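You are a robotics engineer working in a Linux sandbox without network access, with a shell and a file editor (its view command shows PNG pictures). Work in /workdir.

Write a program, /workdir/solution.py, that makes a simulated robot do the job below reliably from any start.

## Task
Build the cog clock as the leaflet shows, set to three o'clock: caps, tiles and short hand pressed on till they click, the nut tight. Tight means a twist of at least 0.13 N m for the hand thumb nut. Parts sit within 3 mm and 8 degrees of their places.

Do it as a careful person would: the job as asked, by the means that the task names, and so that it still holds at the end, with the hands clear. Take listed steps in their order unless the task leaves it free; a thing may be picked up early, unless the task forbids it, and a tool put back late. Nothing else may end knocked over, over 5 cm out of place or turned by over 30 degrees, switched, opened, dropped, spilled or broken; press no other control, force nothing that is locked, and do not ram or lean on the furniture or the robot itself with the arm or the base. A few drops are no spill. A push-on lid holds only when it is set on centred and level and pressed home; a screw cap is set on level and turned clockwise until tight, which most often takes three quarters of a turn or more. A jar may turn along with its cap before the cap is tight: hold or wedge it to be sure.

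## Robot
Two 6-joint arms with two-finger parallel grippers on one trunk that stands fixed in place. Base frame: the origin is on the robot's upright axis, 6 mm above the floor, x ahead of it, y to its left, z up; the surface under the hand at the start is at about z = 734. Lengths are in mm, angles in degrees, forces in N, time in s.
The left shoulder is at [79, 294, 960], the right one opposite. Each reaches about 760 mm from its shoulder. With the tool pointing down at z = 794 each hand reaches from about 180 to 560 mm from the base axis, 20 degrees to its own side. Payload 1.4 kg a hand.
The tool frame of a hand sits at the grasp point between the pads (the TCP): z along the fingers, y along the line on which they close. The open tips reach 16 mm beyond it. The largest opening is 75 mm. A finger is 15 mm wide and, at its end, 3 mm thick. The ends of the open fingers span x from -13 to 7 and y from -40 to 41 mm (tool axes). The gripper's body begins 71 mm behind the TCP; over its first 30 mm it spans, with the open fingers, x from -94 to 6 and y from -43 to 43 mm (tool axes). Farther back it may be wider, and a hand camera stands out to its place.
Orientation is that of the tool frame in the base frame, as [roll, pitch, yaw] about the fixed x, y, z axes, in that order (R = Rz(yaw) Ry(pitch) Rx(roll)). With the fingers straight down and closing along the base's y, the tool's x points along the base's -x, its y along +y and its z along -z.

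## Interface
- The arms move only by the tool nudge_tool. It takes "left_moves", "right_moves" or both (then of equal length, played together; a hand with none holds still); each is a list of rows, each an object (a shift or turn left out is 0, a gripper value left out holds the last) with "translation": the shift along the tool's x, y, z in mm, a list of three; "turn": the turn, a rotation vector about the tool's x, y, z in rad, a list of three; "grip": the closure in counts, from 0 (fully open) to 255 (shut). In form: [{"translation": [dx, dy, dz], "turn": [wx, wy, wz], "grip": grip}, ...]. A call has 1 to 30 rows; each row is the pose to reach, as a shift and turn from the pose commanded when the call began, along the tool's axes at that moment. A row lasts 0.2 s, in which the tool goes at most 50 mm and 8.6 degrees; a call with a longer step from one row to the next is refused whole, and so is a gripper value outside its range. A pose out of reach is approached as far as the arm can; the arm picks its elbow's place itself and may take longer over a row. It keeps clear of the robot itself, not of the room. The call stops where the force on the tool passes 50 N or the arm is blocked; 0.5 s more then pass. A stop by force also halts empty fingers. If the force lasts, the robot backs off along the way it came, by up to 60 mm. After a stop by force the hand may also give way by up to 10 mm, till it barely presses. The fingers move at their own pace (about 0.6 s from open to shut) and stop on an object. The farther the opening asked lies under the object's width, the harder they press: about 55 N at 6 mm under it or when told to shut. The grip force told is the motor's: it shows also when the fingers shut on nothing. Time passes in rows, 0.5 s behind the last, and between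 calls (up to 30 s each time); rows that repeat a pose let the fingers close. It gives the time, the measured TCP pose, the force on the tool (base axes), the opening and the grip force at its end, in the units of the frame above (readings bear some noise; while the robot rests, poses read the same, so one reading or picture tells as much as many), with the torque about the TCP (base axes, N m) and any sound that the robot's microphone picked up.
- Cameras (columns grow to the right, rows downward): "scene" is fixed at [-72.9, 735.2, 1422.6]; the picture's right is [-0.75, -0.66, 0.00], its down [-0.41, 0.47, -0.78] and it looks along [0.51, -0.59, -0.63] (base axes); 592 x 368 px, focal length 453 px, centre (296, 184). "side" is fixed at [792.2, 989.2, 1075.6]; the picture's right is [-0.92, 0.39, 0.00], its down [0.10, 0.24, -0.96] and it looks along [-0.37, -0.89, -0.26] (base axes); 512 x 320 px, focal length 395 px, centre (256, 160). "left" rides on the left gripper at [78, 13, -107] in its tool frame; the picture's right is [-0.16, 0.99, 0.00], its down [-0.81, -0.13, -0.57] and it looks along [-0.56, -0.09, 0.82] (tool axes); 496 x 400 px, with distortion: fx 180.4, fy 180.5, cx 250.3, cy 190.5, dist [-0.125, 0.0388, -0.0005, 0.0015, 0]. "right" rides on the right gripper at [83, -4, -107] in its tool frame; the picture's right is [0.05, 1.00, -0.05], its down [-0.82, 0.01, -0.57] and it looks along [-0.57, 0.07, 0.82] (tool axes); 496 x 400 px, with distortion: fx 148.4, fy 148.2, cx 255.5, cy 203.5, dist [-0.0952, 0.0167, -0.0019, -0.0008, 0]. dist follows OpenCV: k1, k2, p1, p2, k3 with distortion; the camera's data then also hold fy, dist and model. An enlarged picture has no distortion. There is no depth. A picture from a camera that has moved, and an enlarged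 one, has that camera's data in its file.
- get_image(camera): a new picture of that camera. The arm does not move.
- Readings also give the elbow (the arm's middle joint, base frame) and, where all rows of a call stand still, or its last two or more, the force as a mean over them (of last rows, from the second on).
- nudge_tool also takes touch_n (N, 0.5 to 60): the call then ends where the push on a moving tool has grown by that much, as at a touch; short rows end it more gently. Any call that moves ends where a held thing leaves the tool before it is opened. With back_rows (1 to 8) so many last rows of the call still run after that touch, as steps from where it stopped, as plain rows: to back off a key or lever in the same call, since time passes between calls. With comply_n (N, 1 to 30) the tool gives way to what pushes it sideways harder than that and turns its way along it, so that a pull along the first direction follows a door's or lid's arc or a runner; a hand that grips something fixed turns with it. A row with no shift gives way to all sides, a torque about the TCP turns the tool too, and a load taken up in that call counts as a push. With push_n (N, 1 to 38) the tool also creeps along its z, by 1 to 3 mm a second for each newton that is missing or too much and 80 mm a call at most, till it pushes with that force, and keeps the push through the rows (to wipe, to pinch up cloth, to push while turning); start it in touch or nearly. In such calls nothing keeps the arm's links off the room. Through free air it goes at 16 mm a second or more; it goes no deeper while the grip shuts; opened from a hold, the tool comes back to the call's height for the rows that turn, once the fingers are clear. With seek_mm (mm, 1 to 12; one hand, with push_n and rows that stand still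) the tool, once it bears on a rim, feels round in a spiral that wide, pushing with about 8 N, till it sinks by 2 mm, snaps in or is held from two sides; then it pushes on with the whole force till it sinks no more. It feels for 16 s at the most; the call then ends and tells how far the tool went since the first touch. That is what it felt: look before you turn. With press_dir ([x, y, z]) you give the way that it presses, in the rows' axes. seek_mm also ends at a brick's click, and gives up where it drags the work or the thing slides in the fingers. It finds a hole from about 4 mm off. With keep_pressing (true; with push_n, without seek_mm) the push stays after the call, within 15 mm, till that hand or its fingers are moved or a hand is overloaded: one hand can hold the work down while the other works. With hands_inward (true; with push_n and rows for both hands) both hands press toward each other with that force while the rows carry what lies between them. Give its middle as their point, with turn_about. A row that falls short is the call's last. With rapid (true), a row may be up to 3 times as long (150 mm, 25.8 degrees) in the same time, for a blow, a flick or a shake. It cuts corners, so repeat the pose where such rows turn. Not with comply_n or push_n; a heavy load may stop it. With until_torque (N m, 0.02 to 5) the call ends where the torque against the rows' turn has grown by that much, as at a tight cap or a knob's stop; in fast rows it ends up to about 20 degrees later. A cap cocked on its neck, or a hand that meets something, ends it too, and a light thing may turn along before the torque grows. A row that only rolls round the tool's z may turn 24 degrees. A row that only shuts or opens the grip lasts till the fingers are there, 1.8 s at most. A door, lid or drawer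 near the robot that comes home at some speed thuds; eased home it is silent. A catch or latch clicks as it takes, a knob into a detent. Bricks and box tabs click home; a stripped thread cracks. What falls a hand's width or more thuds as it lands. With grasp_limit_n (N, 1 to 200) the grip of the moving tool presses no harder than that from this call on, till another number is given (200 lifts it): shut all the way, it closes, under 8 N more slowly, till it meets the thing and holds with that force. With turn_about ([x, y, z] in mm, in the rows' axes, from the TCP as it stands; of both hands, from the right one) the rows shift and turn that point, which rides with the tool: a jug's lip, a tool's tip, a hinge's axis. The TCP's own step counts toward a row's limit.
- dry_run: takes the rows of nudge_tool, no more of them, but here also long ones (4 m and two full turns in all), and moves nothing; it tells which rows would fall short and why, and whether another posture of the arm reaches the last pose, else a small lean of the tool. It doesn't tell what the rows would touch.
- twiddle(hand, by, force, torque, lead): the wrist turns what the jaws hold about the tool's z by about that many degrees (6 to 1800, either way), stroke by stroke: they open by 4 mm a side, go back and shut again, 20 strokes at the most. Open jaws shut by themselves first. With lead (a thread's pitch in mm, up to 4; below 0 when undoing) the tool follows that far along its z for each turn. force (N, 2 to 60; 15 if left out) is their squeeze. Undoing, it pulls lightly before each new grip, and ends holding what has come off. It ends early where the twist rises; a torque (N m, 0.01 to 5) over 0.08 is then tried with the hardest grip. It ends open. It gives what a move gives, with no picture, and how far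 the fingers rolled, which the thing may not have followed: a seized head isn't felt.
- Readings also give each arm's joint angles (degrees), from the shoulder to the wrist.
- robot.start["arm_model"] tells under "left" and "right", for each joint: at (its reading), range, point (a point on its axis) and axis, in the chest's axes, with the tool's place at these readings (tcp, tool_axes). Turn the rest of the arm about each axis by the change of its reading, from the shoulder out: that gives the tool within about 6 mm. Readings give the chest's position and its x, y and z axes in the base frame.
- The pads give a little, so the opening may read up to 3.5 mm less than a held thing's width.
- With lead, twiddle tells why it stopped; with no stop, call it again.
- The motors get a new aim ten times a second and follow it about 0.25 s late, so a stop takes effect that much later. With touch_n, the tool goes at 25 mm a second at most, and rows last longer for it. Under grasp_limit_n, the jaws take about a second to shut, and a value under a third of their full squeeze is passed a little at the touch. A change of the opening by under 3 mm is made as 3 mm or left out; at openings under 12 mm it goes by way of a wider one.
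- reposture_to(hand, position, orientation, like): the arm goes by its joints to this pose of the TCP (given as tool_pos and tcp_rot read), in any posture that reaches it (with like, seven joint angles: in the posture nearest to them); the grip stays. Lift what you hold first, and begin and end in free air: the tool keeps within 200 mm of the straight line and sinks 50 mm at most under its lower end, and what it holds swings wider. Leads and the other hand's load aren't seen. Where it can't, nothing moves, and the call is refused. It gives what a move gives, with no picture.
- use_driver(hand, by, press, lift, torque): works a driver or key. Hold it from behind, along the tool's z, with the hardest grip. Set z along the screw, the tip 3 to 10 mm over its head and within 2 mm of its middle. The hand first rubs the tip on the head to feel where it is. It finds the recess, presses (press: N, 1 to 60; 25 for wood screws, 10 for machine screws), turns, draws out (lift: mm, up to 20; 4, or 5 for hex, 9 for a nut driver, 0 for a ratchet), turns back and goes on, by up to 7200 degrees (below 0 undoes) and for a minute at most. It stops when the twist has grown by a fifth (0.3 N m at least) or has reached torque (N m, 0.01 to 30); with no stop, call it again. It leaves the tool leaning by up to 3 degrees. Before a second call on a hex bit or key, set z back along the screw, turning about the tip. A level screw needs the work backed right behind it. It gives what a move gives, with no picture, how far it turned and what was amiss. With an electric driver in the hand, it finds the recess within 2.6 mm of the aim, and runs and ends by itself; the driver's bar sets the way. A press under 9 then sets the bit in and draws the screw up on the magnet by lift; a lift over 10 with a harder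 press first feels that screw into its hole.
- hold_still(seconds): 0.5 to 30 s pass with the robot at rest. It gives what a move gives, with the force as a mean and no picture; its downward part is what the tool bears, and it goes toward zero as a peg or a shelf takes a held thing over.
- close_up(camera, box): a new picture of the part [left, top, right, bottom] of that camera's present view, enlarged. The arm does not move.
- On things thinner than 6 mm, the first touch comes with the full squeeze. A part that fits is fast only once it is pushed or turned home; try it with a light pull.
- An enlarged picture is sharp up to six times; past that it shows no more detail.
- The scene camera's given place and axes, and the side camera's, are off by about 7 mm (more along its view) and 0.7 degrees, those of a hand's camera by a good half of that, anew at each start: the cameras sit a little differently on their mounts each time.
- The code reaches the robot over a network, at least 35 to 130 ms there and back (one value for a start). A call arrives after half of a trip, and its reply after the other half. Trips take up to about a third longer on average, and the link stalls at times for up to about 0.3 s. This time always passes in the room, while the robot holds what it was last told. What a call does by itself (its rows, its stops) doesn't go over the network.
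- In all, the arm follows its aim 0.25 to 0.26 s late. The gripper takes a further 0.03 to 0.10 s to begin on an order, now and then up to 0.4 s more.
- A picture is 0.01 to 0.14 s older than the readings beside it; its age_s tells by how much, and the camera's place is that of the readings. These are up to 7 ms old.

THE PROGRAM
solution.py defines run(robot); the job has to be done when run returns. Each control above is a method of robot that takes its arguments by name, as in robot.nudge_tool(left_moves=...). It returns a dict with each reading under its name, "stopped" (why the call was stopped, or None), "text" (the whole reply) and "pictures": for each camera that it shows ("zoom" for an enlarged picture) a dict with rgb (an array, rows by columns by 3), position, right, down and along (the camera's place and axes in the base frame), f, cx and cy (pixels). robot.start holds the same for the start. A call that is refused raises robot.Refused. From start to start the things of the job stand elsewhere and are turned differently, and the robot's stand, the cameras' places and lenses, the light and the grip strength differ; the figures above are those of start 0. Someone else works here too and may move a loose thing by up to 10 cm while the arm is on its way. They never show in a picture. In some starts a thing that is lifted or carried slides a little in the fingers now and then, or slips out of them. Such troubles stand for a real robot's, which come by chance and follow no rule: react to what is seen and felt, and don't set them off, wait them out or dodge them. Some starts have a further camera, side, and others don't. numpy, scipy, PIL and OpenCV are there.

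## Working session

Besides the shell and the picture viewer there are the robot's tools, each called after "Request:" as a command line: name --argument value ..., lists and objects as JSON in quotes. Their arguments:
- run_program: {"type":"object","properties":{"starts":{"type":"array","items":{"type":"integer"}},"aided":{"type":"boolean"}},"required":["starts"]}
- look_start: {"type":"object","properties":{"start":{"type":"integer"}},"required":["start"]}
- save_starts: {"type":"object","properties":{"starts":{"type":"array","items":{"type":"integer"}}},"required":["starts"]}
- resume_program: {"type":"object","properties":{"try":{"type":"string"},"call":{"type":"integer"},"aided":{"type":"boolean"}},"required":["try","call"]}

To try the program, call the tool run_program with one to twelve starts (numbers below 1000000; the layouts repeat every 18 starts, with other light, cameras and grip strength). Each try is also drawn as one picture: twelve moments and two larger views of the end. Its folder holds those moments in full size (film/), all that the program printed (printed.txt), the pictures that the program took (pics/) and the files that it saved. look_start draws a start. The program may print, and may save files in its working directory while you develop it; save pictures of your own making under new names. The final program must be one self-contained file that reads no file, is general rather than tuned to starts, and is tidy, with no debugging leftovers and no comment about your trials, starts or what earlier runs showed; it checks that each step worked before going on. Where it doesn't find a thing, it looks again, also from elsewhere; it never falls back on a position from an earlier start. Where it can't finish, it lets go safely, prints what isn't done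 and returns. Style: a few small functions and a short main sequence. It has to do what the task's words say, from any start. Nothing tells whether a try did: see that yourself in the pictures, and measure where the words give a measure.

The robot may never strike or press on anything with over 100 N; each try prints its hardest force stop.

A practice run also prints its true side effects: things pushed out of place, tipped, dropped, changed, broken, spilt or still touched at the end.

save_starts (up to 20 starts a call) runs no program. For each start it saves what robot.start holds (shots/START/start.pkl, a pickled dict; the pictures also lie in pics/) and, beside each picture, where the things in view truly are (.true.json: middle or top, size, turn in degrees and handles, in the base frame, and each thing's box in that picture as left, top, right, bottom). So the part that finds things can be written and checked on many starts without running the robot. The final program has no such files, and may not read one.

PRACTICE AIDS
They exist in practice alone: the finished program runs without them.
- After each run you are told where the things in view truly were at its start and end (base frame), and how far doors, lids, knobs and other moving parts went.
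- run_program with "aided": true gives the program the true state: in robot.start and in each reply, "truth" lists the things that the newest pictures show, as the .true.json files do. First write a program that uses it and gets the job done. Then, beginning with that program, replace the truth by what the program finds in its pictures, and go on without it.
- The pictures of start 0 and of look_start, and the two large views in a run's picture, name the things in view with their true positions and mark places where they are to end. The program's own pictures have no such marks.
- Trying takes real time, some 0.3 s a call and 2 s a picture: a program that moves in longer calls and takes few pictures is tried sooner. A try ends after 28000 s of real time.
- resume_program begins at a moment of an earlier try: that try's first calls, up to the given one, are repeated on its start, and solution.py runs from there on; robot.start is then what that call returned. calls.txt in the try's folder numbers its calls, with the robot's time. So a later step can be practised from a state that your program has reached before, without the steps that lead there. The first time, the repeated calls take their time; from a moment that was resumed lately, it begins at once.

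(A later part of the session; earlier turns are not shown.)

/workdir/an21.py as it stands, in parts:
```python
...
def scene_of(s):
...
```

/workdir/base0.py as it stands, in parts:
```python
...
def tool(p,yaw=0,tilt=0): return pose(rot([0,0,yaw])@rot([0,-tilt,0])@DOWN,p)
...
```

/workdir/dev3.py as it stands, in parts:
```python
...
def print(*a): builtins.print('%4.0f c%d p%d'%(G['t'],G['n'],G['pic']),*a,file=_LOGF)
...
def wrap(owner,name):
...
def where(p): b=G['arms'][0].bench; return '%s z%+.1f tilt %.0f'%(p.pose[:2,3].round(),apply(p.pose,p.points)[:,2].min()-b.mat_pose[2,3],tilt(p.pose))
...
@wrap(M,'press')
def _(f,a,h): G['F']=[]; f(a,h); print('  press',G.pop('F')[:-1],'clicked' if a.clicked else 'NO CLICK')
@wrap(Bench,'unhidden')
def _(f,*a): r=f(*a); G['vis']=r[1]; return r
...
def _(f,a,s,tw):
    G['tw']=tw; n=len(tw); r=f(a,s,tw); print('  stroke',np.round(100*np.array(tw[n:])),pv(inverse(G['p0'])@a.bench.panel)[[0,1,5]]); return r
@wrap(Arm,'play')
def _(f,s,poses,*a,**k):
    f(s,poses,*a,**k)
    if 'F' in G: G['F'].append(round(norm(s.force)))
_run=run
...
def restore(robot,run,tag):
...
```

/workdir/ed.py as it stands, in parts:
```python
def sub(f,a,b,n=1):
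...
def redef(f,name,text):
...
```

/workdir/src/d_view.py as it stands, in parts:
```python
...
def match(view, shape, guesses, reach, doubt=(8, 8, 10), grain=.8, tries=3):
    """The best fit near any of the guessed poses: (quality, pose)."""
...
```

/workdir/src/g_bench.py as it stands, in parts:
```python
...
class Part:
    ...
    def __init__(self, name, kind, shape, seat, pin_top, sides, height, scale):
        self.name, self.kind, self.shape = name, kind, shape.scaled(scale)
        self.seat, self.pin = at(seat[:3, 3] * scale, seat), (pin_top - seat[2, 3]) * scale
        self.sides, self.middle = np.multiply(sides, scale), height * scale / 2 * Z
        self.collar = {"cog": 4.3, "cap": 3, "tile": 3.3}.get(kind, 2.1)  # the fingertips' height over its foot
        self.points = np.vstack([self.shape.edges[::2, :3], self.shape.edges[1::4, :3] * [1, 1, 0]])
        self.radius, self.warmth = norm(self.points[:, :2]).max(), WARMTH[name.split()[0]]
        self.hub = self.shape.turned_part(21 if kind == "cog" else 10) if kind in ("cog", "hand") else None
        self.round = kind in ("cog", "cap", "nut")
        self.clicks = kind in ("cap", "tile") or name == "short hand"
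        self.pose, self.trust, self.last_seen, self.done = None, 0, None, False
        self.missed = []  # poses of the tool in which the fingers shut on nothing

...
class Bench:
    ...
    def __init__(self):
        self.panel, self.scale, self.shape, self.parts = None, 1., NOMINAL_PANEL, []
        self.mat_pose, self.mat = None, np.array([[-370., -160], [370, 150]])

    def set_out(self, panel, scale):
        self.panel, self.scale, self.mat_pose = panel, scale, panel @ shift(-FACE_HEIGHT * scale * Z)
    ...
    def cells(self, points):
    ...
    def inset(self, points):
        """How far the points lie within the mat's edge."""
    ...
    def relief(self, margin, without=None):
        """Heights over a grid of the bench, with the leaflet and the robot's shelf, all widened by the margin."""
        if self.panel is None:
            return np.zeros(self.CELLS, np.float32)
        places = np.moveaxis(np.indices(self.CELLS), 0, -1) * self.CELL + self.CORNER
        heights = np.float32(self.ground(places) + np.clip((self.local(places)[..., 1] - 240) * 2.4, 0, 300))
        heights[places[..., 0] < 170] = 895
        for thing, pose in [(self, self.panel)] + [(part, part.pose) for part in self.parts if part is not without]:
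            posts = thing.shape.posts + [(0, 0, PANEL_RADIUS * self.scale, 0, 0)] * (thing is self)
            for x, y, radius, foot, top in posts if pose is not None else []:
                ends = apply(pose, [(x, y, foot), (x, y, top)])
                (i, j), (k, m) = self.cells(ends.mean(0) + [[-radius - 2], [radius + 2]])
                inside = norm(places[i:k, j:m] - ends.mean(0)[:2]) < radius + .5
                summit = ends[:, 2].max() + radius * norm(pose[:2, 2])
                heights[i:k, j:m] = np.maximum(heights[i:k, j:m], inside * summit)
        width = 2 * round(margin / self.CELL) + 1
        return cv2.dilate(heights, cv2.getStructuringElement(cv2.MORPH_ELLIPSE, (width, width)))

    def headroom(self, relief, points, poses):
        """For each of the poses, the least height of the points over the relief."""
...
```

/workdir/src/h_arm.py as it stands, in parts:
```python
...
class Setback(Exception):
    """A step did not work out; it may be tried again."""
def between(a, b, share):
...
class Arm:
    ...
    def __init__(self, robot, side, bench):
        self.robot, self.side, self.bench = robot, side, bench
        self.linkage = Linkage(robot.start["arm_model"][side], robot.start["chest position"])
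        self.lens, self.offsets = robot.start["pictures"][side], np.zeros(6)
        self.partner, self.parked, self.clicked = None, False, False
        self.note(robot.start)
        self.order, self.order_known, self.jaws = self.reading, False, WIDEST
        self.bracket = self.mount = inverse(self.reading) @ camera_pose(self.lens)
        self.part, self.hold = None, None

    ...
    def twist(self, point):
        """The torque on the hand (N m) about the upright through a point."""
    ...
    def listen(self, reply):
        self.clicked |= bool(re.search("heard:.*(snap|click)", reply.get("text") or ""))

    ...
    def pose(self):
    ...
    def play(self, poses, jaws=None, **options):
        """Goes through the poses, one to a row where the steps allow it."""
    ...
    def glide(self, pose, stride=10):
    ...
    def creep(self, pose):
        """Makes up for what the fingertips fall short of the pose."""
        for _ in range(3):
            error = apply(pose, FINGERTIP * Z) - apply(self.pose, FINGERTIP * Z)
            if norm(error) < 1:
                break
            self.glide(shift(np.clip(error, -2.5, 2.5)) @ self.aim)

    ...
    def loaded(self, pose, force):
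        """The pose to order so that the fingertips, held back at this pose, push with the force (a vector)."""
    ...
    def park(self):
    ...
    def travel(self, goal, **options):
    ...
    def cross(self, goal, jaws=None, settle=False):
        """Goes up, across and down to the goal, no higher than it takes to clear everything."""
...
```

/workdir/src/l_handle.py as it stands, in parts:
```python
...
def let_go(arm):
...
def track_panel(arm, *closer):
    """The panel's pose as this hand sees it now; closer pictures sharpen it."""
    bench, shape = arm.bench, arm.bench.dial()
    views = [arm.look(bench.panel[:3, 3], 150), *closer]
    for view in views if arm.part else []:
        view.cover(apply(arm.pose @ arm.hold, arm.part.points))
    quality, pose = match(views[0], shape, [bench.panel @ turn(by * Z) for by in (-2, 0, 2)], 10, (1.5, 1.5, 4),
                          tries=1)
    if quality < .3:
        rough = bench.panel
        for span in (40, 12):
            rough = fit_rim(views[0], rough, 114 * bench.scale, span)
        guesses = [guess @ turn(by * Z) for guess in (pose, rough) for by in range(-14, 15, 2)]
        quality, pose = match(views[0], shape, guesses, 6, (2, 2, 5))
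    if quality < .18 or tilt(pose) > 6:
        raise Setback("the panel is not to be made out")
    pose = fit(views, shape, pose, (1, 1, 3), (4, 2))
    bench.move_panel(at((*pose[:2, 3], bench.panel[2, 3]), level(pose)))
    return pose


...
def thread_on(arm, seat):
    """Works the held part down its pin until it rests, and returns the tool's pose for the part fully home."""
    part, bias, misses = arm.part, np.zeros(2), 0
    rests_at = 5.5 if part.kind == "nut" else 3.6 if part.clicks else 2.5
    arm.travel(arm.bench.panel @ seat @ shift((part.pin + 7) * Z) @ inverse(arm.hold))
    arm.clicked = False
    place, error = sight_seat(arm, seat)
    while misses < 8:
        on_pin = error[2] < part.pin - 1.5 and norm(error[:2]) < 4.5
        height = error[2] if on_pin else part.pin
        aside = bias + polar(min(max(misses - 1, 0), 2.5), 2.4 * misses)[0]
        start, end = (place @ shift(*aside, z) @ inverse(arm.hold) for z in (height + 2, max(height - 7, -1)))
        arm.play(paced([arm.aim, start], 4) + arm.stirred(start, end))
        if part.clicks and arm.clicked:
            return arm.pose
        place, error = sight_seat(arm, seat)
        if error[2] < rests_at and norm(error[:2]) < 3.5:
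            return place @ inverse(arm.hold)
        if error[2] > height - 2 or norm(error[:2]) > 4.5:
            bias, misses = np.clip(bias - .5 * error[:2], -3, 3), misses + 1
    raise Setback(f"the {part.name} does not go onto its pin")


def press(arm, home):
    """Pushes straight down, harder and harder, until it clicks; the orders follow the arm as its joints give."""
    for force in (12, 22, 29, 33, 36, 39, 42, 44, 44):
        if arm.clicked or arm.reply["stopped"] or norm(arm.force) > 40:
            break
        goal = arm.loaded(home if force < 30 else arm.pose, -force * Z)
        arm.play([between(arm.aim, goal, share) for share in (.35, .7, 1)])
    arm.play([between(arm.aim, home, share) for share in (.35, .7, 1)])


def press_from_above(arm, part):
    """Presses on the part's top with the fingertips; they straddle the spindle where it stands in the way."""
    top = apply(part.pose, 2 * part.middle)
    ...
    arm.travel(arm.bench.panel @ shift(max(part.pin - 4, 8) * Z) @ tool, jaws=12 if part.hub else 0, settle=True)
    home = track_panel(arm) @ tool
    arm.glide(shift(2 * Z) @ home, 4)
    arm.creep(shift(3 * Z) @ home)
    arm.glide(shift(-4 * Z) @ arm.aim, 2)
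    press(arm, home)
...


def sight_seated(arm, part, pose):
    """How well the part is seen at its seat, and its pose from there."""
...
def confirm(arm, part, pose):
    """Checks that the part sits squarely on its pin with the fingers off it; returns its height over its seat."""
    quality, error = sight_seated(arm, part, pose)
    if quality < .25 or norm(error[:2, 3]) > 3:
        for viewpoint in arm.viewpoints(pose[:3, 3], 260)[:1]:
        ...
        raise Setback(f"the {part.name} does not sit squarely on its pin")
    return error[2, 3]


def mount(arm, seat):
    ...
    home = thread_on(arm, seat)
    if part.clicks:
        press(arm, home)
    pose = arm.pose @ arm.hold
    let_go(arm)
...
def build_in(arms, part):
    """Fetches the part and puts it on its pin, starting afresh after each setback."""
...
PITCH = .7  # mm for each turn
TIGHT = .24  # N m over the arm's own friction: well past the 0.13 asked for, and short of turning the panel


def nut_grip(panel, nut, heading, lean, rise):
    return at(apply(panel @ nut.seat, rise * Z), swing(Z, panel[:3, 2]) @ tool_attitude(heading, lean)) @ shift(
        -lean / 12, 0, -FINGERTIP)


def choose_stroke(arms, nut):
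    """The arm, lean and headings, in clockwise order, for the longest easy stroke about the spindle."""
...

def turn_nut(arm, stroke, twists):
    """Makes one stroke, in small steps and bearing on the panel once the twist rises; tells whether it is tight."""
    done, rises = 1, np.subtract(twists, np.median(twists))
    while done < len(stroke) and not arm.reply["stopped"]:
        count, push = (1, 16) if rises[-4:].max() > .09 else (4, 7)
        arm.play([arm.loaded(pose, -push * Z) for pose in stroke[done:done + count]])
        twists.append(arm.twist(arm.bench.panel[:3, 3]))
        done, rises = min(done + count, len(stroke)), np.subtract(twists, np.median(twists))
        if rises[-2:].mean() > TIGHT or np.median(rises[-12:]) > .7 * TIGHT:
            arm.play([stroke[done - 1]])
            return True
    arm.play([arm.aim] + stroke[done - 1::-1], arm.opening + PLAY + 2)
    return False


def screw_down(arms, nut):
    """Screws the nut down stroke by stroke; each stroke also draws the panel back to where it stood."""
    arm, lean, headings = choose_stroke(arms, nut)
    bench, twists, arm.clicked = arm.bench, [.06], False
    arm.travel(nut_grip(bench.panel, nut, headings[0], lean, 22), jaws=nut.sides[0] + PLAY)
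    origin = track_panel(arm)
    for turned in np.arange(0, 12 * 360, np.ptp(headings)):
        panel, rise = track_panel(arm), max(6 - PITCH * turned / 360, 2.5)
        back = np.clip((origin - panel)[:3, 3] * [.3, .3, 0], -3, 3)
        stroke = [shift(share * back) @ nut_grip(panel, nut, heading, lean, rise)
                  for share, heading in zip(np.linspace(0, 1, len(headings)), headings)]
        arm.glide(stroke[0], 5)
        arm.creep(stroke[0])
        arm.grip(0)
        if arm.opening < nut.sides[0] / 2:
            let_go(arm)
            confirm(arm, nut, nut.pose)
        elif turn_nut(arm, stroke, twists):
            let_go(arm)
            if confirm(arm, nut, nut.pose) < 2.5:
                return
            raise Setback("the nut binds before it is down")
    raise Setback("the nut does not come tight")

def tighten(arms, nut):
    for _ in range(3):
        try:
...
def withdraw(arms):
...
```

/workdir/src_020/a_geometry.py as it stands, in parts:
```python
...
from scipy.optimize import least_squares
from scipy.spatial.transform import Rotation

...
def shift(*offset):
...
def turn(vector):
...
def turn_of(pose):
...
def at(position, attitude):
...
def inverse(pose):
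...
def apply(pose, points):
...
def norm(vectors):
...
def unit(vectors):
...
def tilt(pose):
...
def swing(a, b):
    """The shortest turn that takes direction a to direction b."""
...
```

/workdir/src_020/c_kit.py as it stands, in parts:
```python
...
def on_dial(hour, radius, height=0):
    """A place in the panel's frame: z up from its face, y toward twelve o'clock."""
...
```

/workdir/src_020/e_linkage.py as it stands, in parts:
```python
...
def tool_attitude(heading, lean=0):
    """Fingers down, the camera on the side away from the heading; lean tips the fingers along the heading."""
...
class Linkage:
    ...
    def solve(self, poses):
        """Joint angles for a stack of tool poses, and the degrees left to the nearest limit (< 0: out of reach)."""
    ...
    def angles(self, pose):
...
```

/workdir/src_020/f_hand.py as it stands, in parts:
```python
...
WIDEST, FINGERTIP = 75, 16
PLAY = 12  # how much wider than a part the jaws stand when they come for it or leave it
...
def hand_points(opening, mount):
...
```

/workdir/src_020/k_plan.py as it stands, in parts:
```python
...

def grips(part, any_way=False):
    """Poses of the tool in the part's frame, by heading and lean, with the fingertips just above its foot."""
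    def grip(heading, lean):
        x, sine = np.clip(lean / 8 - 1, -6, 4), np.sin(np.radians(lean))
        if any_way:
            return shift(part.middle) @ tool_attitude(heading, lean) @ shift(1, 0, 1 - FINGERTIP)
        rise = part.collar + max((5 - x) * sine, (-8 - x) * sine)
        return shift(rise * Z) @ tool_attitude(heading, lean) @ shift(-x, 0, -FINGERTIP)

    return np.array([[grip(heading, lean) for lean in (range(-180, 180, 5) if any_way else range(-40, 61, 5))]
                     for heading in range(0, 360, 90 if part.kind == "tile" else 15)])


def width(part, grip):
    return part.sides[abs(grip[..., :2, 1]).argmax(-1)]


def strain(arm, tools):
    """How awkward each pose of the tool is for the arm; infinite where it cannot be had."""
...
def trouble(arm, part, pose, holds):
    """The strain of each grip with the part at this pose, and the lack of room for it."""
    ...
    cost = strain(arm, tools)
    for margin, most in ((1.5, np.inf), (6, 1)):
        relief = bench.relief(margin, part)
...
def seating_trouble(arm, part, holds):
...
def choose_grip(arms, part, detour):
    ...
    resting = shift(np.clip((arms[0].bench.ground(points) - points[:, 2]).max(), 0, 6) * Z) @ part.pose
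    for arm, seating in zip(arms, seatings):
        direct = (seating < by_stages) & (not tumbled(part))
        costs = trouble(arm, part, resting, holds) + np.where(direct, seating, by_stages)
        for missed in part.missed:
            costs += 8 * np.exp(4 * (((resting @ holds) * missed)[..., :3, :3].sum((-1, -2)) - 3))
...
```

View /workdir/v/a.png

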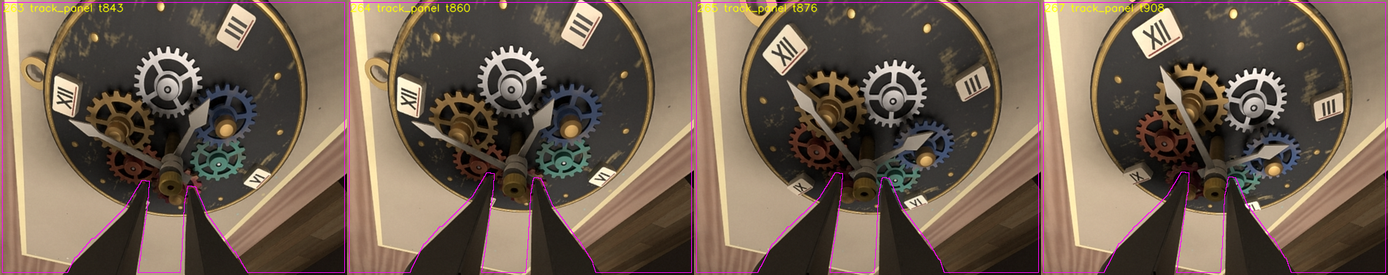

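```bash
cd /workdir && grep -n "surveyed" runs/023_start10/log.txt; awk '/PART cap at 4/{f=1} /PART tile IX/{f=0} f' runs/023_start10/log.txt | grep -v "  seat \|confirm" | cut -c1-170 | head -60; cat an21.py; cat ed.py
```

```text
45: 164 c113 p76 surveyed [-357. -160.  357.  145.] missing []
 360 c255 p145 PART cap at 4
 360 c255 p145  plan right lean 10/10 j4 136 direct cost 1.3
 370 c258 p146   id cap at 4 [ 312. -380.] z-14.6 tilt 2 ( cap at 4 0.53 cap at 4 0.53 )
 374 c261 p146   creep [-1.3  0.  -0.2] 2 [ 0.6 -0.4 -0.4] F [ 2.1 -0.3 -1.7]
 376 c264 p147   held 0.30 0.30 vis 1.0 open 14.0 [ 0.1 -0.  -0.  -0.3 -0.2  0.1]
 376 c264 p147   seatcost 0.1 j4 87
 389 c273 p151    ! nudge_tool heard: snap
 390 c274 p151   press [11, 19, 25] clicked
 393 c278 p153 PART cap at 8
 393 c278 p153  plan left lean 15/15 j4 49 direct cost 11.7
 405 c282 p154   id cap at 8 [ 229. -209.] z-5.5 tilt 1 ( cap at 8 0.53 cap at 8 0.52 )
 410 c286 p154   creep [ 1.3 -0.5  5.9] 3 [-0.  -0.2  4.6] F [-0.2 -2.9 17.5]
 412 c288 p154   held vis 1.0 open 0.0 [0. 0. 0. 0. 0. 0.]
 412 c288 p154 Trying again: the cap at 8 is not in the fingers.
 412 c288 p154  search cap at 8 [ 229.5 -209.2  767.5]
 422 c292 p156   id cap at 8 [ 235. -204.] z-16.4 tilt 0 ( cap at 8 0.61 nut 0.31 )
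 422 c292 p156  plan right lean 10/10 j4 151 direct cost 21.0
 426 c294 p157   id cap at 8 [ 233. -203.] z-13.1 tilt 0 ( cap at 8 0.61 cap at 8 0.61 )
 430 c297 p157    ! nudge_tool stopped in row 1 (right hand): the force on the tool passed its limit at 56 N (the readings are from after the stop); the commanded pose is
 431 c298 p157   creep [-5.5 -6.1  3.4] 3 [-3.7 -5.4  4.2] F [-2.   0.6 28.8]
 433 c300 p157   held vis 1.0 open 0.0 [0. 0. 0. 0. 0. 0.]
 433 c300 p157 Trying again: the cap at 8 is not in the fingers.
 433 c300 p157  search cap at 8 [ 234.2 -202.   767.3]
 437 c305 p159   id cap at 8 [ 235. -205.] z-16.2 tilt 0 ( cap at 8 0.62 nut 0.29 )
 437 c305 p159  plan right lean 15/15 j4 152 direct cost 20.8
 443 c307 p160   id cap at 8 [ 233. -203.] z-14.0 tilt 0 ( cap at 8 0.53 cap at 8 0.53 )
 446 c309 p160    ! nudge_tool stopped in row 1 (right hand): the force on the tool passed its limit at 57 N (the readings are from after the stop); the commanded pose is
 448 c311 p160   creep [-5.3 -6.   4.3] 3 [-5.9 -5.2  4.7] F [-4.1 -2.7 39.3]
 450 c313 p160   held vis 1.0 open 0.0 [0. 0. 0. 0. 0. 0.]
 450 c313 p160 Trying again: the cap at 8 is not in the fingers.
 450 c313 p160  search cap at 8 [ 234.5 -200.4  766.9]
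 456 c318 p162   id cap at 8 [ 235. -205.] z-16.3 tilt 0 ( cap at 8 0.62 nut 0.30 )
 456 c318 p162  plan left lean 30/30 j4 57 direct cost 21.4
 467 c321 p163   no [ 235. -205.  752.] ( cap at 8 0.29 cap at 8 0.29 )
 467 c321 p163  search cap at 8 [ 234.9 -204.5  751.7]
 477 c325 p165   id cap at 8 [ 235. -204.] z-16.5 tilt 0 ( cap at 8 0.63 nut 0.30 )
 477 c325 p165  plan left lean 30/30 j4 56 direct cost 22.3
 488 c328 p166   no [ 235. -204.  751.] ( cap at 8 0.30 cap at 8 0.29 )
 488 c328 p166  search cap at 8 [ 235.2 -204.1  751.5]
 499 c332 p168   id cap at 8 [ 236. -204.] z-17.1 tilt 0 ( cap at 8 0.63 nut 0.27 )
 499 c332 p168  plan left lean 30/30 j4 57 direct cost 24.1
 510 c335 p169   no [ 236. -204.  751.] ( cap at 8 0.30 cap at 8 0.29 )
 515 c339 p169   creep [-4.1 -2.1 16.1] 3 [-3.1 -1.2 15. ] F [ 0.6  3.4 24.5]
 517 c341 p169   held vis 1.0 open 0.0 [0. 0. 0. 0. 0. 0.]
 517 c341 p169 Trying again: the cap at 8 is not in the fingers.
 517 c341 p169  search cap at 8 [ 242.9 -212.   754.6]
 526 c345 p171   id cap at 8 [ 234. -209.] z-14.2 tilt 0 ( cap at 8 0.65 nut 0.29 )
 526 c345 p171  plan right lean 20/20 j4 124 direct cost 14.2
 531 c347 p172   id cap at 8 [ 231. -209.] z-13.7 tilt 1 ( cap at 8 0.65 cap at 8 0.65 )
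 536 c351 p172   creep [-3.3  1.6  3.4] 3 [-1.9  0.9  2.6] F [ 1.8  3.5 14.4]
 538 c354 p173   held 0.55 vis 1.0 open 13.9 [-1.4  0.2 -0.8  0.1  0.1  0.1]
 538 c354 p173   seatcost 3.0 j4 57
 544 c357 p175   panel 0.54 [-0.8  4.3  0.7]
 552 c363 p177    ! nudge_tool heard: snap
 553 c364 p177   press [12, 16, 23] clicked
 555 c368 p179 PART cap at 12
 555 c368 p179  plan left lean 25/25 j4 68 direct cost 2.7
 569 c371 p180   id cap at 12 [ 234. -135.] z-8.1 tilt 1 ( cap at 12 0.59 cap at 12 0.58 )
 572 c373 p180   creep [ 0.3 -1.8  4. ] 1 [ 0.  -0.3  0.5] F [ 0.5 -1.2  1.8]
 574 c376 p181   held 0.29 0.24 vis 1.0 open 14.0 [-0.5  0.  -0.3  0.3  0.  -0.1]
from lib import *
import sys,types
def scene_of(s):
    S=pickle.load(open(f'shots/{s}/start.pkl','rb')); T=truth(s)
    f=sorted(glob.glob(f'runs/019_start{s}/S.pkl')+glob.glob(f'runs/020_start{s}/S.pkl')+glob.glob(f'runs/023_start{s}/S.pkl'))[-1]
    st=[x for x in stream(f)][1]; b=Bench(); b.set_out(st['bench']['panel'],st['bench']['scale']); vars(b).update(st['bench'])
    arms=[Arm(types.SimpleNamespace(start=S),side,b) for side in('left','right')]; arms[0].partner,arms[1].partner=arms[::-1]
    for p,x in zip(b.parts,st['parts']): p.pose=x[0]
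    return arms,b
if __name__=='__main__':
  for s in map(int,sys.argv[1:]):
    arms,b=scene_of(s); out=[]
    for p in b.parts:
        if p.pose is not None:
            pts=apply(p.pose,p.points); rest=shift(np.clip((b.ground(pts)-pts[:,2]).max(),0,6)*Z)@p.pose
            a,g,direct=choose_grip(arms,p,4); c=trouble(a,p,rest,g[None])[0]; st=strain(a,(rest@g)[None])[0]
            if c-st>1.3 or c>5: out.append(f'{p.name} {p.pose[:2,3].round()} in{b.inset(p.pose[:3,3]):.0f} {a.side[0]} lean{180-tilt(g):.0f} {st:.1f}+{c-st:.1f}')
        p.pose,p.done=b.panel@p.seat,True
    print(s,'; '.join(out),flush=True)
def sub(f,a,b,n=1):
    p='/workdir/'+(f if '.' in f else __import__('glob').glob('/workdir/src/%s_*.py'%f)[0][9:]); s=open(p).read()
    assert s.count(a)==n,(f,a,s.count(a)); open(p,'w').write(s.replace(a,b))
def redef(f,name,text):
    import re,glob
    p=glob.glob('/workdir/src/%s_*.py'%f)[0]; s=open(p).read()
    m=re.search(r'^( *)def %s\(.*\n(?:\1 .*\n|\n(?=\n*\1 ))*'%name,s,re.M); assert m,name
    open(p,'w').write(s[:m.start()]+text.lstrip('\n')+s[m.end():])
```

```bash
cd /workdir && cat > an22.py <<'E'
from an21 import *
arms,b=scene_of(10)
print(arms[0].linkage.low,arms[0].linkage.high, b.mat_pose[:3,3], turn_of(b.mat_pose))
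p=[p for p in b.parts if p.kind=='cap' and p.pose is not None and abs(p.pose[1,3]+205)<15][0]
p.pose=shift(233,-203,b.mat_pose[2,3]-11); print(b.inset(p.pose[:3,3]))
H=grips(p); T=p.pose@H
for a in arms:
    st=strain(a,T); tr=trouble(a,p,p.pose,H)
    for i in np.argsort(tr.ravel())[:6]:
        h,l=np.unravel_index(i,tr.shape); pts=apply(T[h,l],hand_points(16+12,a.mount)); r=b.relief(1.5,p); c=b.cells(pts); room=pts[:,2]-r[c[:,0],c[:,1]]
        print(a.side,h*15,l*5-40,'%.1f %.1f'%(st[h,l],tr[h,l]),a.linkage.angles(T[h,l]).round(),pts[room.argmin()].round(),room.min().round(1))
    print([ (l*5-40,a.linkage.solve(T[0,l][None])[1].round()[0]) for l in range(2,12)])
E
python an22.py
```

```text
[-148.  -88.    2.  -88.    2. -118.] [173. 118. 175.  88. 178. 118.] [424.16 -12.43 762.84] [ -0.     0.   -96.26]
-9.253858964914855
left 285 20 0.5 8.3 [71. 60. 63. 38. 89. -4.] [ 246. -197.  755.] -7.8
left 270 20 0.5 8.3 [ 70.  60.  61.  39.  83. -19.] [ 247. -200.  755.] -7.8
left 285 15 0.4 8.3 [71. 66. 49. 50. 89. -4.] [ 246. -196.  755.] -7.9
left 255 20 0.5 8.4 [ 70.  62.  58.  43.  79. -34.] [ 247. -204.  755.] -7.8
left 270 15 0.5 8.4 [ 71.  67.  48.  51.  85. -19.] [ 247. -199.  755.] -7.9
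left 285 25 0.8 8.5 [71. 55. 73. 27. 88. -4.] [ 246. -197.  755.] -7.8
[(-30, np.float64(-66.0)), (-25, np.float64(-57.0)), (-20, np.float64(-48.0)), (-15, np.float64(-40.0)), (-10, np.float64(-33.0)), (-5, np.float64(-26.0)), (0, np.float64(-19.0)), (5, np.float64(-13.0)), (10, np.float64(1.0)), (15, np.float64(13.0))]
right 0 -15 1.4 4.5 [ 20.  28. 129.  38.  85.  20.] [ 242. -220.  758.] -4.4
right 0 -20 2.1 5.5 [ 19.  32. 124.  43.  83.  18.] [ 241. -220.  758.] -4.7
right 345 -20 2.1 5.6 [ 15.  30. 127.  40.  80.  28.] [ 245. -191.  758.] -4.7
right 0 -25 2.8 6.7 [ 19.  37. 119.  48.  82.  17.] [ 241. -220.  758.] -5.1
right 345 -25 2.9 6.7 [ 13.  35. 123.  45.  78.  26.] [ 244. -191.  758.] -5.1
right 345 -15 1.5 7.5 [ 16.  26. 132.  35.  82.  30.] [ 243. -190.  756.] -6.8
[(-30, np.float64(35.0)), (-25, np.float64(40.0)), (-20, np.float64(45.0)), (-15, np.float64(46.0)), (-10, np.float64(42.0)), (-5, np.float64(37.0)), (0, np.float64(32.0)), (5, np.float64(28.0)), (10, np.float64(23.0)), (15, np.float64(19.0))]
```

```bash
cd /workdir && cp -r src src_023 && cat > e28.py <<'E'
from ed import *
import re
# shared click flag
for f in ('src/l_handle.py',):
    s=open(f).read().replace('arm.clicked','arm.bench.clicked'); open(f,'w').write(s)
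sub('h','self.partner, self.parked, self.clicked = None, False, False','self.partner, self.parked = None, False')
sub('h','self.clicked |=','self.bench.clicked |=')
sub('g','''        self.mat_pose, self.mat = None, np.array([[-370., -160], [370, 150]])
''','''        self.mat_pose, self.mat = None, np.array([[-370., -160], [370, 150]])
        self.clicked = False  # whether the part being put on has been heard to click
''')
sub('h','if norm(error) < 1:','if norm(error) < 1 or norm(self.force) > 18:')
sub('h','"""Makes up for what the fingertips fall short of the pose."""','"""Makes up for what the fingertips fall short of the pose, unless something holds them back."""')
sub('g','= 895','= 875')
sub('g','''        width = 2 * round(margin / self.CELL) + 1
        return cv2.dilate(heights, cv2.getStructuringElement(cv2.MORPH_ELLIPSE, (width, width)))
''','''        width, widen = 2 * round(abs(margin) / self.CELL) + 1, cv2.dilate if margin > 0 else cv2.erode
        return widen(heights, cv2.getStructuringElement(cv2.MORPH_ELLIPSE, (width, width)))
''')
sub('k','((1.5, np.inf), (6, 1))','((-3, 6), (1.5, np.inf), (6, 1))')
redef('k','grips','''
def grips(part, any_way=False):
    """Poses of the tool in the part's frame, by heading and form, with the fingertips just above its foot."""
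    def grip(heading, lean, x):
        if any_way:
            return shift(part.middle) @ tool_attitude(heading, lean) @ shift(-x, 0, 1 - FINGERTIP)
        rise = part.collar + max(np.subtract((5, -8), x) * np.sin(np.radians(lean)))
        return shift(rise * Z) @ tool_attitude(heading, lean) @ shift(-x, 0, -FINGERTIP)

    if any_way:
        forms = [(lean, -1) for lean in range(-180, 180, 5)]
    else:
        forms = [(lean, min(lean / 8 - 1, 4)) for lean in range(-40, 61, 5)] + [(lean, -6) for lean in (-15, -5, 5)]
    return np.array([[grip(heading, *form) for form in forms]
                     for heading in range(0, 360, 90 if part.kind == "tile" else 15)])
''')
sub('k','''        costs = trouble(arm, part, resting, holds) + np.where(direct, seating, by_stages)
''','''        costs = trouble(arm, part, resting, holds) + np.where(direct, seating, by_stages) + (off_centre / 5) ** 2
''')
sub('k','''    for arm, seating in zip(arms, seatings):
        direct''','''    off_centre = np.maximum(((holds[..., :3, 3] - part.middle) * holds[..., :3, 0]).sum(-1) - 1, 0)
    for arm, seating in zip(arms, seatings):
        direct''')
open('src/k_plan.py','a').write('''

def choose_prop(arm, tool):
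    """A pose in which the other hand bears on the panel, well clear of this one at its pose; None if there is none."""
    other, bench = arm.partner, arm.bench
    spots = [apply(bench.panel @ on_dial(hour / 2, 85 * bench.scale), 0 * Z) for hour in range(24)]
    poses = np.array([shift(spot) @ tool_attitude(other.linkage.heading(spot) + swerve, lean) @ shift(-4, 0, -FINGERTIP)
                      for spot in spots if norm(spot - tool[:3, 3]) > 100
                      for swerve in (-25, 0, 25) for lean in range(5, 60, 5)])
    points, busy = hand_points(0, other.mount), KDTree(apply(tool, hand_points(WIDEST, arm.mount)))
    gaps = np.array([busy.query(apply(pose, points[::10]))[0].min() for pose in poses])
    costs = strain(other, poses) + (120 / (gaps + 1)) ** 2 + 99 * (bench.headroom(bench.relief(6), points, poses) < -2)
    return poses[costs.argmin()] if costs.min() < 14 else None
''')
sub('a','from scipy.spatial.transform','from scipy.spatial import KDTree\nfrom scipy.spatial.transform')
sub('l','''        guesses = [guess @ turn(by * Z) for guess in (pose, rough) for by in range(-14, 15, 2)]
        quality, pose = match(views[0], shape, guesses, 6, (2, 2, 5))
''','''        guesses = np.array([guess @ turn(by * Z) for guess in (pose, rough) for by in range(-14, 15, 2)])
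        hits = [match(views[0], shape, guesses @ turn(by * Z), 6, (2, 2, 5)) for by in (0, 30, -30, -60)]
        quality, pose = max(hits, key=lambda hit: hit[0] + .1 * (hit is hits[0]))
''')
sub('l','''def press(arm, home):''','''def hold_down(arm, tool):
    """Sets the other hand on the panel, if it can get there, so that a press near the rim does not tip it."""
    other, prop = arm.partner, choose_prop(arm, tool)
    if prop is None:
        return
    other.parked = False
    try:
        other.cross(shift(16 * Z) @ prop, jaws=0)
        other.glide(shift(-2 * Z) @ prop, 4)
        other.creep(shift(-5 * Z) @ prop)
    except Setback:
        other.park()


def press(arm, home):''')
sub('l','''    home = track_panel(arm) @ tool
''','''    home = track_panel(arm) @ tool
    if part.kind == "tile":
        hold_down(arm, home)
''')
sub('l','''    quality, error = sight_seated(arm, part, pose)
    if quality < .25''','''    arm.partner.park()
    quality, error = sight_seated(arm, part, pose)
    if quality < .25''')
sub('l','''    return error[2, 3]
''','''    part.proud = error[2, 3]
''')
sub('l','with the fingers off it; returns its height over its seat."""','with the fingers off it, and notes how high."""')
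sub('g','''        self.missed = []''','''        self.proud = 0  # how far above its seat it was last seen
        self.missed = []''')
sub('l','''    if part.clicks:
        press(arm, home)
    pose =''','''    outward = unit(arm.bench.panel[:3, :3] @ seat[:3, 3])
    if part.kind == "tile" and not arm.bench.clicked and abs(outward @ home[:3, 1]) < .7:
        hold_down(arm, home)
    if part.clicks:
        press(arm, home)
    pose =''')
sub('l','TIGHT = .24','TIGHT = .26')
redef('l','nut_grip','''
def nut_grip(panel, nut, heading, lean, rise):
    """The tool's pose round the nut, with the fingertips so high over its seat."""
    centre = apply(panel @ nut.seat, (rise + (5 - lean / 12) * np.sin(np.radians(lean))) * Z)
    return at(centre, swing(Z, panel[:3, 2]) @ tool_attitude(heading, lean)) @ shift(-lean / 12, 0, -FINGERTIP)
''')
redef('l','turn_nut','''
def turn_nut(arm, stroke, twists):
    """Makes one stroke, bearing on the panel and in small steps once the twist rises; tells whether it came tight."""
    idle, rises, done, tight = min(np.median(twists), .15), [0], 1, False
    while done < len(stroke) and not (tight or arm.reply["stopped"]):
        count = 1 if done == 1 or max(twists[-4:]) > idle + .1 else 3
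        arm.play([arm.loaded(pose, -15 * Z) for pose in stroke[done:done + count]])
        twists.append(arm.twist(arm.bench.panel[:3, 3]))
        rises.append(twists[-1] - idle)
        done, tight = min(done + count, len(stroke)), np.mean(rises[-2:]) > TIGHT
    arm.play([between(arm.aim, stroke[done - 1], .6)])
    arm.play([arm.aim] + stroke[done - 1::-1], arm.opening + PLAY + 2)
    return tight or np.median(rises) > .65 * TIGHT
''')
redef('l','screw_down','''
def screw_down(arms, nut):
    """Turns the nut, gripping it above the long hand's hub, until it has come tight in two strokes running."""
    arm, lean, headings = choose_stroke(arms, nut)
    twists, tight_strokes, arm.bench.clicked = [.08], 0, False
    arm.travel(nut_grip(arm.bench.panel, nut, headings[0], lean, 22), jaws=nut.sides[0] + PLAY)
    for turned in np.arange(0, 11 * 360, np.ptp(headings)):
        panel, rise = track_panel(arm), 3.7 + np.clip(nut.proud + 1 - PITCH * turned / 360, 0, 4.3)
        stroke = [nut_grip(panel, nut, heading, lean, rise) for heading in headings]
        arm.glide(stroke[0], 5)
        arm.creep(stroke[0])
        arm.grip(0)
        if arm.opening < nut.sides[0] / 2:
            break
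        tight_strokes = (tight_strokes + 1) * turn_nut(arm, stroke, twists)
        if tight_strokes == 2:
            break
    let_go(arm)
    confirm(arm, nut, nut.pose)
    if tight_strokes < 2 or nut.proud > 2.2:
        raise Setback("the nut is not yet down tight")
''')
sub('l','''def tighten(arms, nut):
    for _ in range(3):''','''def tighten(arms, nut):
    for _ in range(5):''')
sub('dev3.py',"'clicked' if a.clicked","'clicked' if a.bench.clicked")
sub('dev3.py',"""G['tw']=tw; n=len(tw); r=f(a,s,tw); print('  stroke',np.round(100*np.array(tw[n:])),""","""G['tw']=tw; n=len(tw); G['Z']=[]; z=apply(a.pose,16*Z)[2]; o=a.opening; r=f(a,s,tw); print('  stroke',np.round(100*np.array(tw[n:])).astype(int),'T' if r else '','o%.1f dz'%o,(np.array(G.pop('Z'))-z).round().astype(int),""")
sub('dev3.py',"""    if 'F' in G:""","""    if 'Z' in G: G['Z'].append(apply(s.pose,16*Z)[2])
    if 'F' in G:""")
sub('dev3.py',"""@wrap(Bench,'unhidden')""","""@wrap(M,'choose_prop')
def _(f,a,T):
    r=f(a,T); print('  prop',None if r is None else '%s lean %.0f dist %.0f'%(apply(inverse(a.bench.panel)@r,16*Z).round(),180-tilt(r),norm(r[:3,3]-T[:3,3]))); return r
@wrap(Bench,'unhidden')""")
E
python e28.py && ./mk.sh && cat > an23.py <<'E'
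from an21 import *
for s in range(18):
    arms,b=scene_of(s); out=[]
    for p in b.parts:
        if p.kind=='tile':
            H=grips(p); c=[seating_trouble(a,p,H) for a in arms]; i=int(c[1].min()<c[0].min()); a=arms[i]
            T=b.panel@p.seat@H.reshape(-1,4,4)[c[i].argmin()]; tang=abs(unit(b.panel[:3,:3]@p.seat[:3,3])@T[:3,1])<.7
            p.pose=None; r=choose_prop(a,T)
            gap=None if r is None else KDTree(apply(T,hand_points(30,a.mount))).query(apply(r,hand_points(0,a.partner.mount)))[0].min()
            out.append(f"{p.name[5:]} {a.side[0]}{'T' if tang else '-'} "+('NONE' if r is None else f'l{180-tilt(r):.0f} s{strain(a.partner,r[None])[0]:.1f} g{gap:.0f}'))
        p.pose,p.done=b.panel@p.seat,True
    print(s,b.panel[:2,3].round(),' | '.join(out),flush=True)
E
time python an23.py; python an22.py | cut -c1-100
```

```text
1605 lines
0 [510. 169.] IX l- l30 s1.4 g80 | VI lT NONE | III l- l55 s5.6 g37 | XII lT l55 s5.6 g52
1 [494. 166.] IX l- l30 s1.6 g73 | VI lT NONE | III l- NONE | XII lT NONE
2 [545. -19.] IX l- l20 s0.5 g80 | VI rT NONE | III r- l25 s0.9 g79 | XII rT NONE
3 [455. 125.] IX l- l20 s0.7 g64 | VI lT NONE | III l- l20 s3.2 g37 | XII lT l55 s5.6 g46
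4 [428.  53.] IX l- l15 s0.2 g72 | VI lT l15 s0.9 g38 | III r- l25 s0.8 g73 | XII lT l55 s5.6 g47
5 [408.  -9.] IX l- l15 s0.2 g66 | VI lT l5 s0.4 g35 | III r- l40 s2.7 g75 | XII rT l55 s5.7 g46
6 [486. 123.] IX l- l20 s0.8 g75 | VI lT NONE | III l- l30 s1.6 g38 | XII lT l55 s5.6 g42
7 [401.  95.] IX l- l10 s0.2 g70 | VI lT NONE | III r- l30 s1.3 g66 | XII lT l55 s5.7 g46
8 [513.  73.] IX l- l20 s0.6 g85 | VI lT NONE | III r- l35 s1.9 g77 | XII lT l55 s5.6 g51
9 [428.  80.] IX l- l10 s0.2 g75 | VI lT NONE | III r- l35 s1.9 g74 | XII lT l55 s5.7 g47
10 [424. -12.] IX l- l15 s0.2 g67 | VI lT l5 s1.1 g37 | III r- l30 s1.3 g78 | XII rT NONE
11 [541. 111.] IX l- l30 s1.3 g72 | VI lT NONE | III l- l35 s2.1 g36 | XII lT l55 s5.6 g43
12 [440.  11.] IX l- l10 s0.1 g72 | VI lT l15 s0.3 g36 | III r- l5 s0.2 g84 | XII lT NONE
13 [465. 180.] IX l- l30 s1.4 g75 | VI lT NONE | III l- NONE | XII lT l55 s5.6 g49
14 [528. 138.] IX l- l30 s1.4 g80 | VI lT NONE | III l- NONE | XII lT l55 s5.6 g52
15 [526.  71.] IX l- l20 s0.8 g74 | VI lT NONE | III r- l15 s0.3 g74 | XII lT NONE
16 [451.  70.] IX l- l10 s0.2 g78 | VI lT NONE | III r- l5 s0.2 g65 | XII lT l55 s5.6 g47
17 [487. 155.] IX l- l35 s2.0 g72 | VI lT NONE | III l- l30 s4.0 g38 | XII lT NONE
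[-148.  -88.    2.  -88.    2. -118.] [173. 118. 175.  88. 178. 118.] [424.16 -12.43 762.84] [ -0.  
-9.253858964914855
left 30 70 2.7 12.3 [65. 74. 36. 70. 85. 95.] [ 242. -216.  755.] -8.0
left 210 30 2.9 12.9 [ 66.  72.  39.  66.  60. -84.] [ 241. -215.  755.] -7.7
left 30 65 3.1 13.2 [62. 73. 40. 67. 75. 92.] [ 242. -216.  755.] -8.0
left 210 35 3.4 13.6 [ 64.  72.  41.  65.  55. -85.] [ 241. -215.  755.] -7.7
left 285 20 0.5 14.3 [71. 60. 63. 38. 89. -4.] [ 246. -197.  755.] -7.8
left 270 20 0.5 14.3 [ 70.  60.  61.  39.  83. -19.] [ 247. -200.  755.] -7.8
[(-30, np.float64(-66.0)), (-25, np.float64(-57.0)), (-20, np.float64(-48.0)), (-15, np.float64(-40.
right 0 70 0.6 1.7 [ 23.  18. 139.  27.  88.  23.] [ 240. -220.  762.] -0.9
right 345 70 0.6 1.7 [ 20.  17. 141.  26.  87.  35.] [ 244. -191.  762.] -0.9
right 0 65 1.4 2.9 [ 21.  27. 130.  37.  85.  20.] [ 241. -220.  761.] -2.0
right 0 -10 0.9 4.0 [ 21.  23. 133.  33.  86.  21.] [ 242. -220.  759.] -4.0
right 345 65 1.5 4.6 [ 16.  26. 132.  35.  82.  31.] [ 243. -188.  758.] -4.4
right 0 -15 1.4 5.0 [ 20.  28. 129.  38.  85.  20.] [ 242. -220.  758.] -4.4
[(-30, np.float64(35.0)), (-25, np.float64(40.0)), (-20, np.float64(45.0)), (-15, np.float64(46.0)),
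real	1m1.993s
user	0m59.048s
sys	0m2.976s
```

```bash
cd /workdir && python - <<'E'
from ed import *
redef('k','choose_prop','''
def choose_prop(arm, tool):
    """A pose in which the other hand bears on the panel over a foot, well clear of this one; None if there is none."""
    other, bench = arm.partner, arm.bench
    points, busy = hand_points(0, other.mount), KDTree(apply(tool, hand_points(arm.opening + PLAY, arm.mount)))
    feet = apply(bench.panel, [on_dial(hour + 1.5, 104 * bench.scale)[:3, 3] for hour in range(0, 12, 3)])
    poses = np.array([shift(foot) @ tool_attitude(other.linkage.heading(foot) + swerve, lean) @ turn(roll * Z)
                      for foot in feet if norm(foot - tool[:3, 3]) > 120 for swerve in (-40, -20, 0, 20, 40)
                      for lean in range(10, 60, 6) for roll in range(-90, 91, 30)]) @ shift(-FINGERTIP * Z)
    poses[:, 2, 3] -= bench.headroom(bench.relief(3), points, poses)
    gaps = np.array([busy.query(apply(pose, points[::20]))[0].min() for pose in poses])
    costs = strain(other, poses) + (160 / (gaps + 1)) ** 2
    return poses[costs.argmin()] if costs.min() < 25 else None
''')
sub('an23.py',"f'l{180","f'{apply(inverse(b.panel)@r,16*Z).round()} l{180")
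sub('an23.py',"p.pose=None; r=choose_prop(a,T)","p.pose=None; r=choose_prop(a,T) if tang else None")
sub('an23.py',"            out.append(f","            tang and out.append(f")
E
time python an23.py
```

```text
0 [510. 169.] VI lT [73. 73.  3.] l52 s6.1 g69 | XII lT [ 73. -73.   2.] l34 s2.6 g74
1 [494. 166.] VI lT [68. 68.  4.] l52 s5.5 g44 | XII lT [ 68. -68.   1.] l34 s3.4 g71
2 [545. -19.] VI rT [-71.  71.   4.] l46 s4.0 g69 | XII rT [-71. -71.   1.] l34 s3.4 g65
3 [455. 125.] VI lT [68. 68.  2.] l40 s3.6 g65 | XII lT [ 68. -68.   2.] l34 s2.6 g76
4 [428.  53.] VI lT [73. 73.  1.] l16 s0.7 g68 | XII lT [ 73. -73.   2.] l34 s2.7 g73
5 [408.  -9.] VI lT [68. 68.  1.] l16 s0.6 g58 | XII rT [-68. -68.   2.] l34 s2.7 g74
6 [486. 123.] VI lT [72. 72.  4.] l46 s4.1 g77 | XII lT [ 72. -72.   1.] l28 s2.5 g70
7 [401.  95.] VI lT [70. 70.  1.] l22 s1.3 g61 | XII lT [ 70. -70.   1.] l28 s2.4 g76
8 [513.  73.] VI lT [71. 71.  3.] l46 s5.2 g71 | XII lT [ 71. -71.   1.] l28 s2.5 g68
9 [428.  80.] VI lT [70. 70.  2.] l28 s1.7 g63 | XII lT [ 70. -70.   1.] l28 s2.4 g72
10 [424. -12.] VI lT [69. 69.  1.] l16 s0.6 g59 | XII rT [-69. -69.   1.] l34 s3.4 g67
11 [541. 111.] VI lT [71. 71.  4.] l52 s6.1 g49 | XII lT [ 71. -71.   1.] l28 s2.5 g67
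12 [440.  11.] VI lT [71. 71.  1.] l22 s1.0 g65 | XII lT [ 71. -71.   1.] l34 s3.4 g72
13 [465. 180.] VI lT [70. 70.  4.] l52 s5.8 g79 | XII lT [ 70. -70.   2.] l34 s2.6 g79
14 [528. 138.] VI lT [72. 72.  3.] l46 s5.0 g63 | XII lT [ 72. -72.   2.] l34 s2.6 g69
15 [526.  71.] VI lT [69. 69.  3.] l46 s5.2 g69 | XII lT [ 69. -69.   1.] l28 s2.5 g65
16 [451.  70.] VI lT [72. 72.  2.] l28 s1.9 g67 | XII lT [ 72. -72.   1.] l28 s2.4 g69
17 [487. 155.] VI lT [68. 68.  4.] l52 s6.0 g71 | XII lT [ 68. -68.   1.] l34 s3.4 g69
real	0m35.815s
user	0m32.754s
sys	0m3.058s
```

```bash
cd /workdir && python - <<'E'
from ed import *
sub('k','''    poses[:, 2, 3] -= bench.headroom(bench.relief(3), points, poses)
''','''    lack = -bench.headroom(bench.relief(3), points, poses)
    poses[:, 2, 3] += lack
''')
sub('k','(160 / (gaps + 1)) ** 2','(160 / (gaps + 1)) ** 2 + (lack / 4) ** 2')
E
cat > t22.py <<'E'
def main(robot):
    arms,b=restore(robot,23,'tile XII')
    for p in b.parts:
        if not p.done: build_in(arms,p)
    tighten(arms,b.parts[-1]); withdraw(arms)
E
./mk.sh t22.py
```

```text
1607 lines
```

Request:
resume_program --try "023_start15" --call 382

```text
start 15: the program ran to its end; ended at 1127 s after 437 calls; force stops 0; side effects: the hand isn't clear of cogs nut; picture: runs/028_start15/film.png
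truly, at the start (base frame, mm): copper cog wheel middle [355.0, 182.0, 754.0], turned 15.0 degrees; silver cog wheel middle [595.0, 427.0, 756.0], turned -59.0 degrees; teal cog wheel middle [530.0, 249.0, 756.0], turned -71.0 degrees; gold cog wheel middle [628.0, 326.0, 756.0], turned -127.0 degrees; red cog wheel middle [391.0, 403.0, 756.0], turned 114.0 degrees; blue cog wheel middle [474.0, 388.0, 756.0], turned 14.0 degrees; long clock hand middle [586.0, -322.0, 754.0], turned -44.0 degrees; arbor cap middle [345.0, 62.0, 745.0], turned 84.0 degrees; number twelve tile middle [396.0, -58.0, 755.0], turned -69.0 degrees; number three tile middle [374.0, -286.0, 755.0], turned -3.0 degrees; number six tile middle [373.0, -197.0, 755.0], turned -135.0 degrees; number nine tile middle [414.0, -277.0, 755.0], turned -96.0 degrees; short clock hand middle [455.0, -214.0, 755.0], turned 52.0 degrees; hand thumb nut middle [371.0, -140.0, 755.0], turned -10.0 degrees; clock panel middle [529.0, 66.0, 795.0], turned -91.0 degrees; clock board middle [514.0, 66.0, 745.0], turned -91.0 degrees
truly, at the end (base frame, mm): copper cog wheel middle [533.0, 123.0, 784.0], turned 99.0 degrees; silver cog wheel middle [532.0, 41.0, 784.0], turned -91.0 degrees; teal cog wheel middle [462.0, 83.0, 784.0], turned -88.0 degrees; gold cog wheel middle [556.0, 82.0, 796.0], turned -156.0 degrees; red cog wheel middle [486.0, 123.0, 796.0], turned 66.0 degrees; blue cog wheel middle [485.0, 42.0, 796.0], turned -31.0 degrees; long clock hand middle [542.0, 82.0, 825.0], turned -1.0 degrees; arbor cap middle [486.0, 123.0, 807.0], turned -75.0 degrees; arbor cap middle [556.0, 81.0, 807.0], turned 60.0 degrees; arbor cap middle [485.0, 42.0, 807.0], turned 164.0 degrees; number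 twelve tile middle [602.0, 81.0, 782.0], turned -91.0 degrees; number three tile middle [508.0, -10.0, 782.0], turned -91.0 degrees; number six tile middle [417.0, 84.0, 782.0], turned -91.0 degrees; number nine tile middle [511.0, 175.0, 782.0], turned -91.0 degrees; short clock hand middle [509.0, 62.0, 819.0], turned -91.0 degrees; hand thumb nut middle [509.0, 82.0, 837.0], turned -71.0 degrees
```

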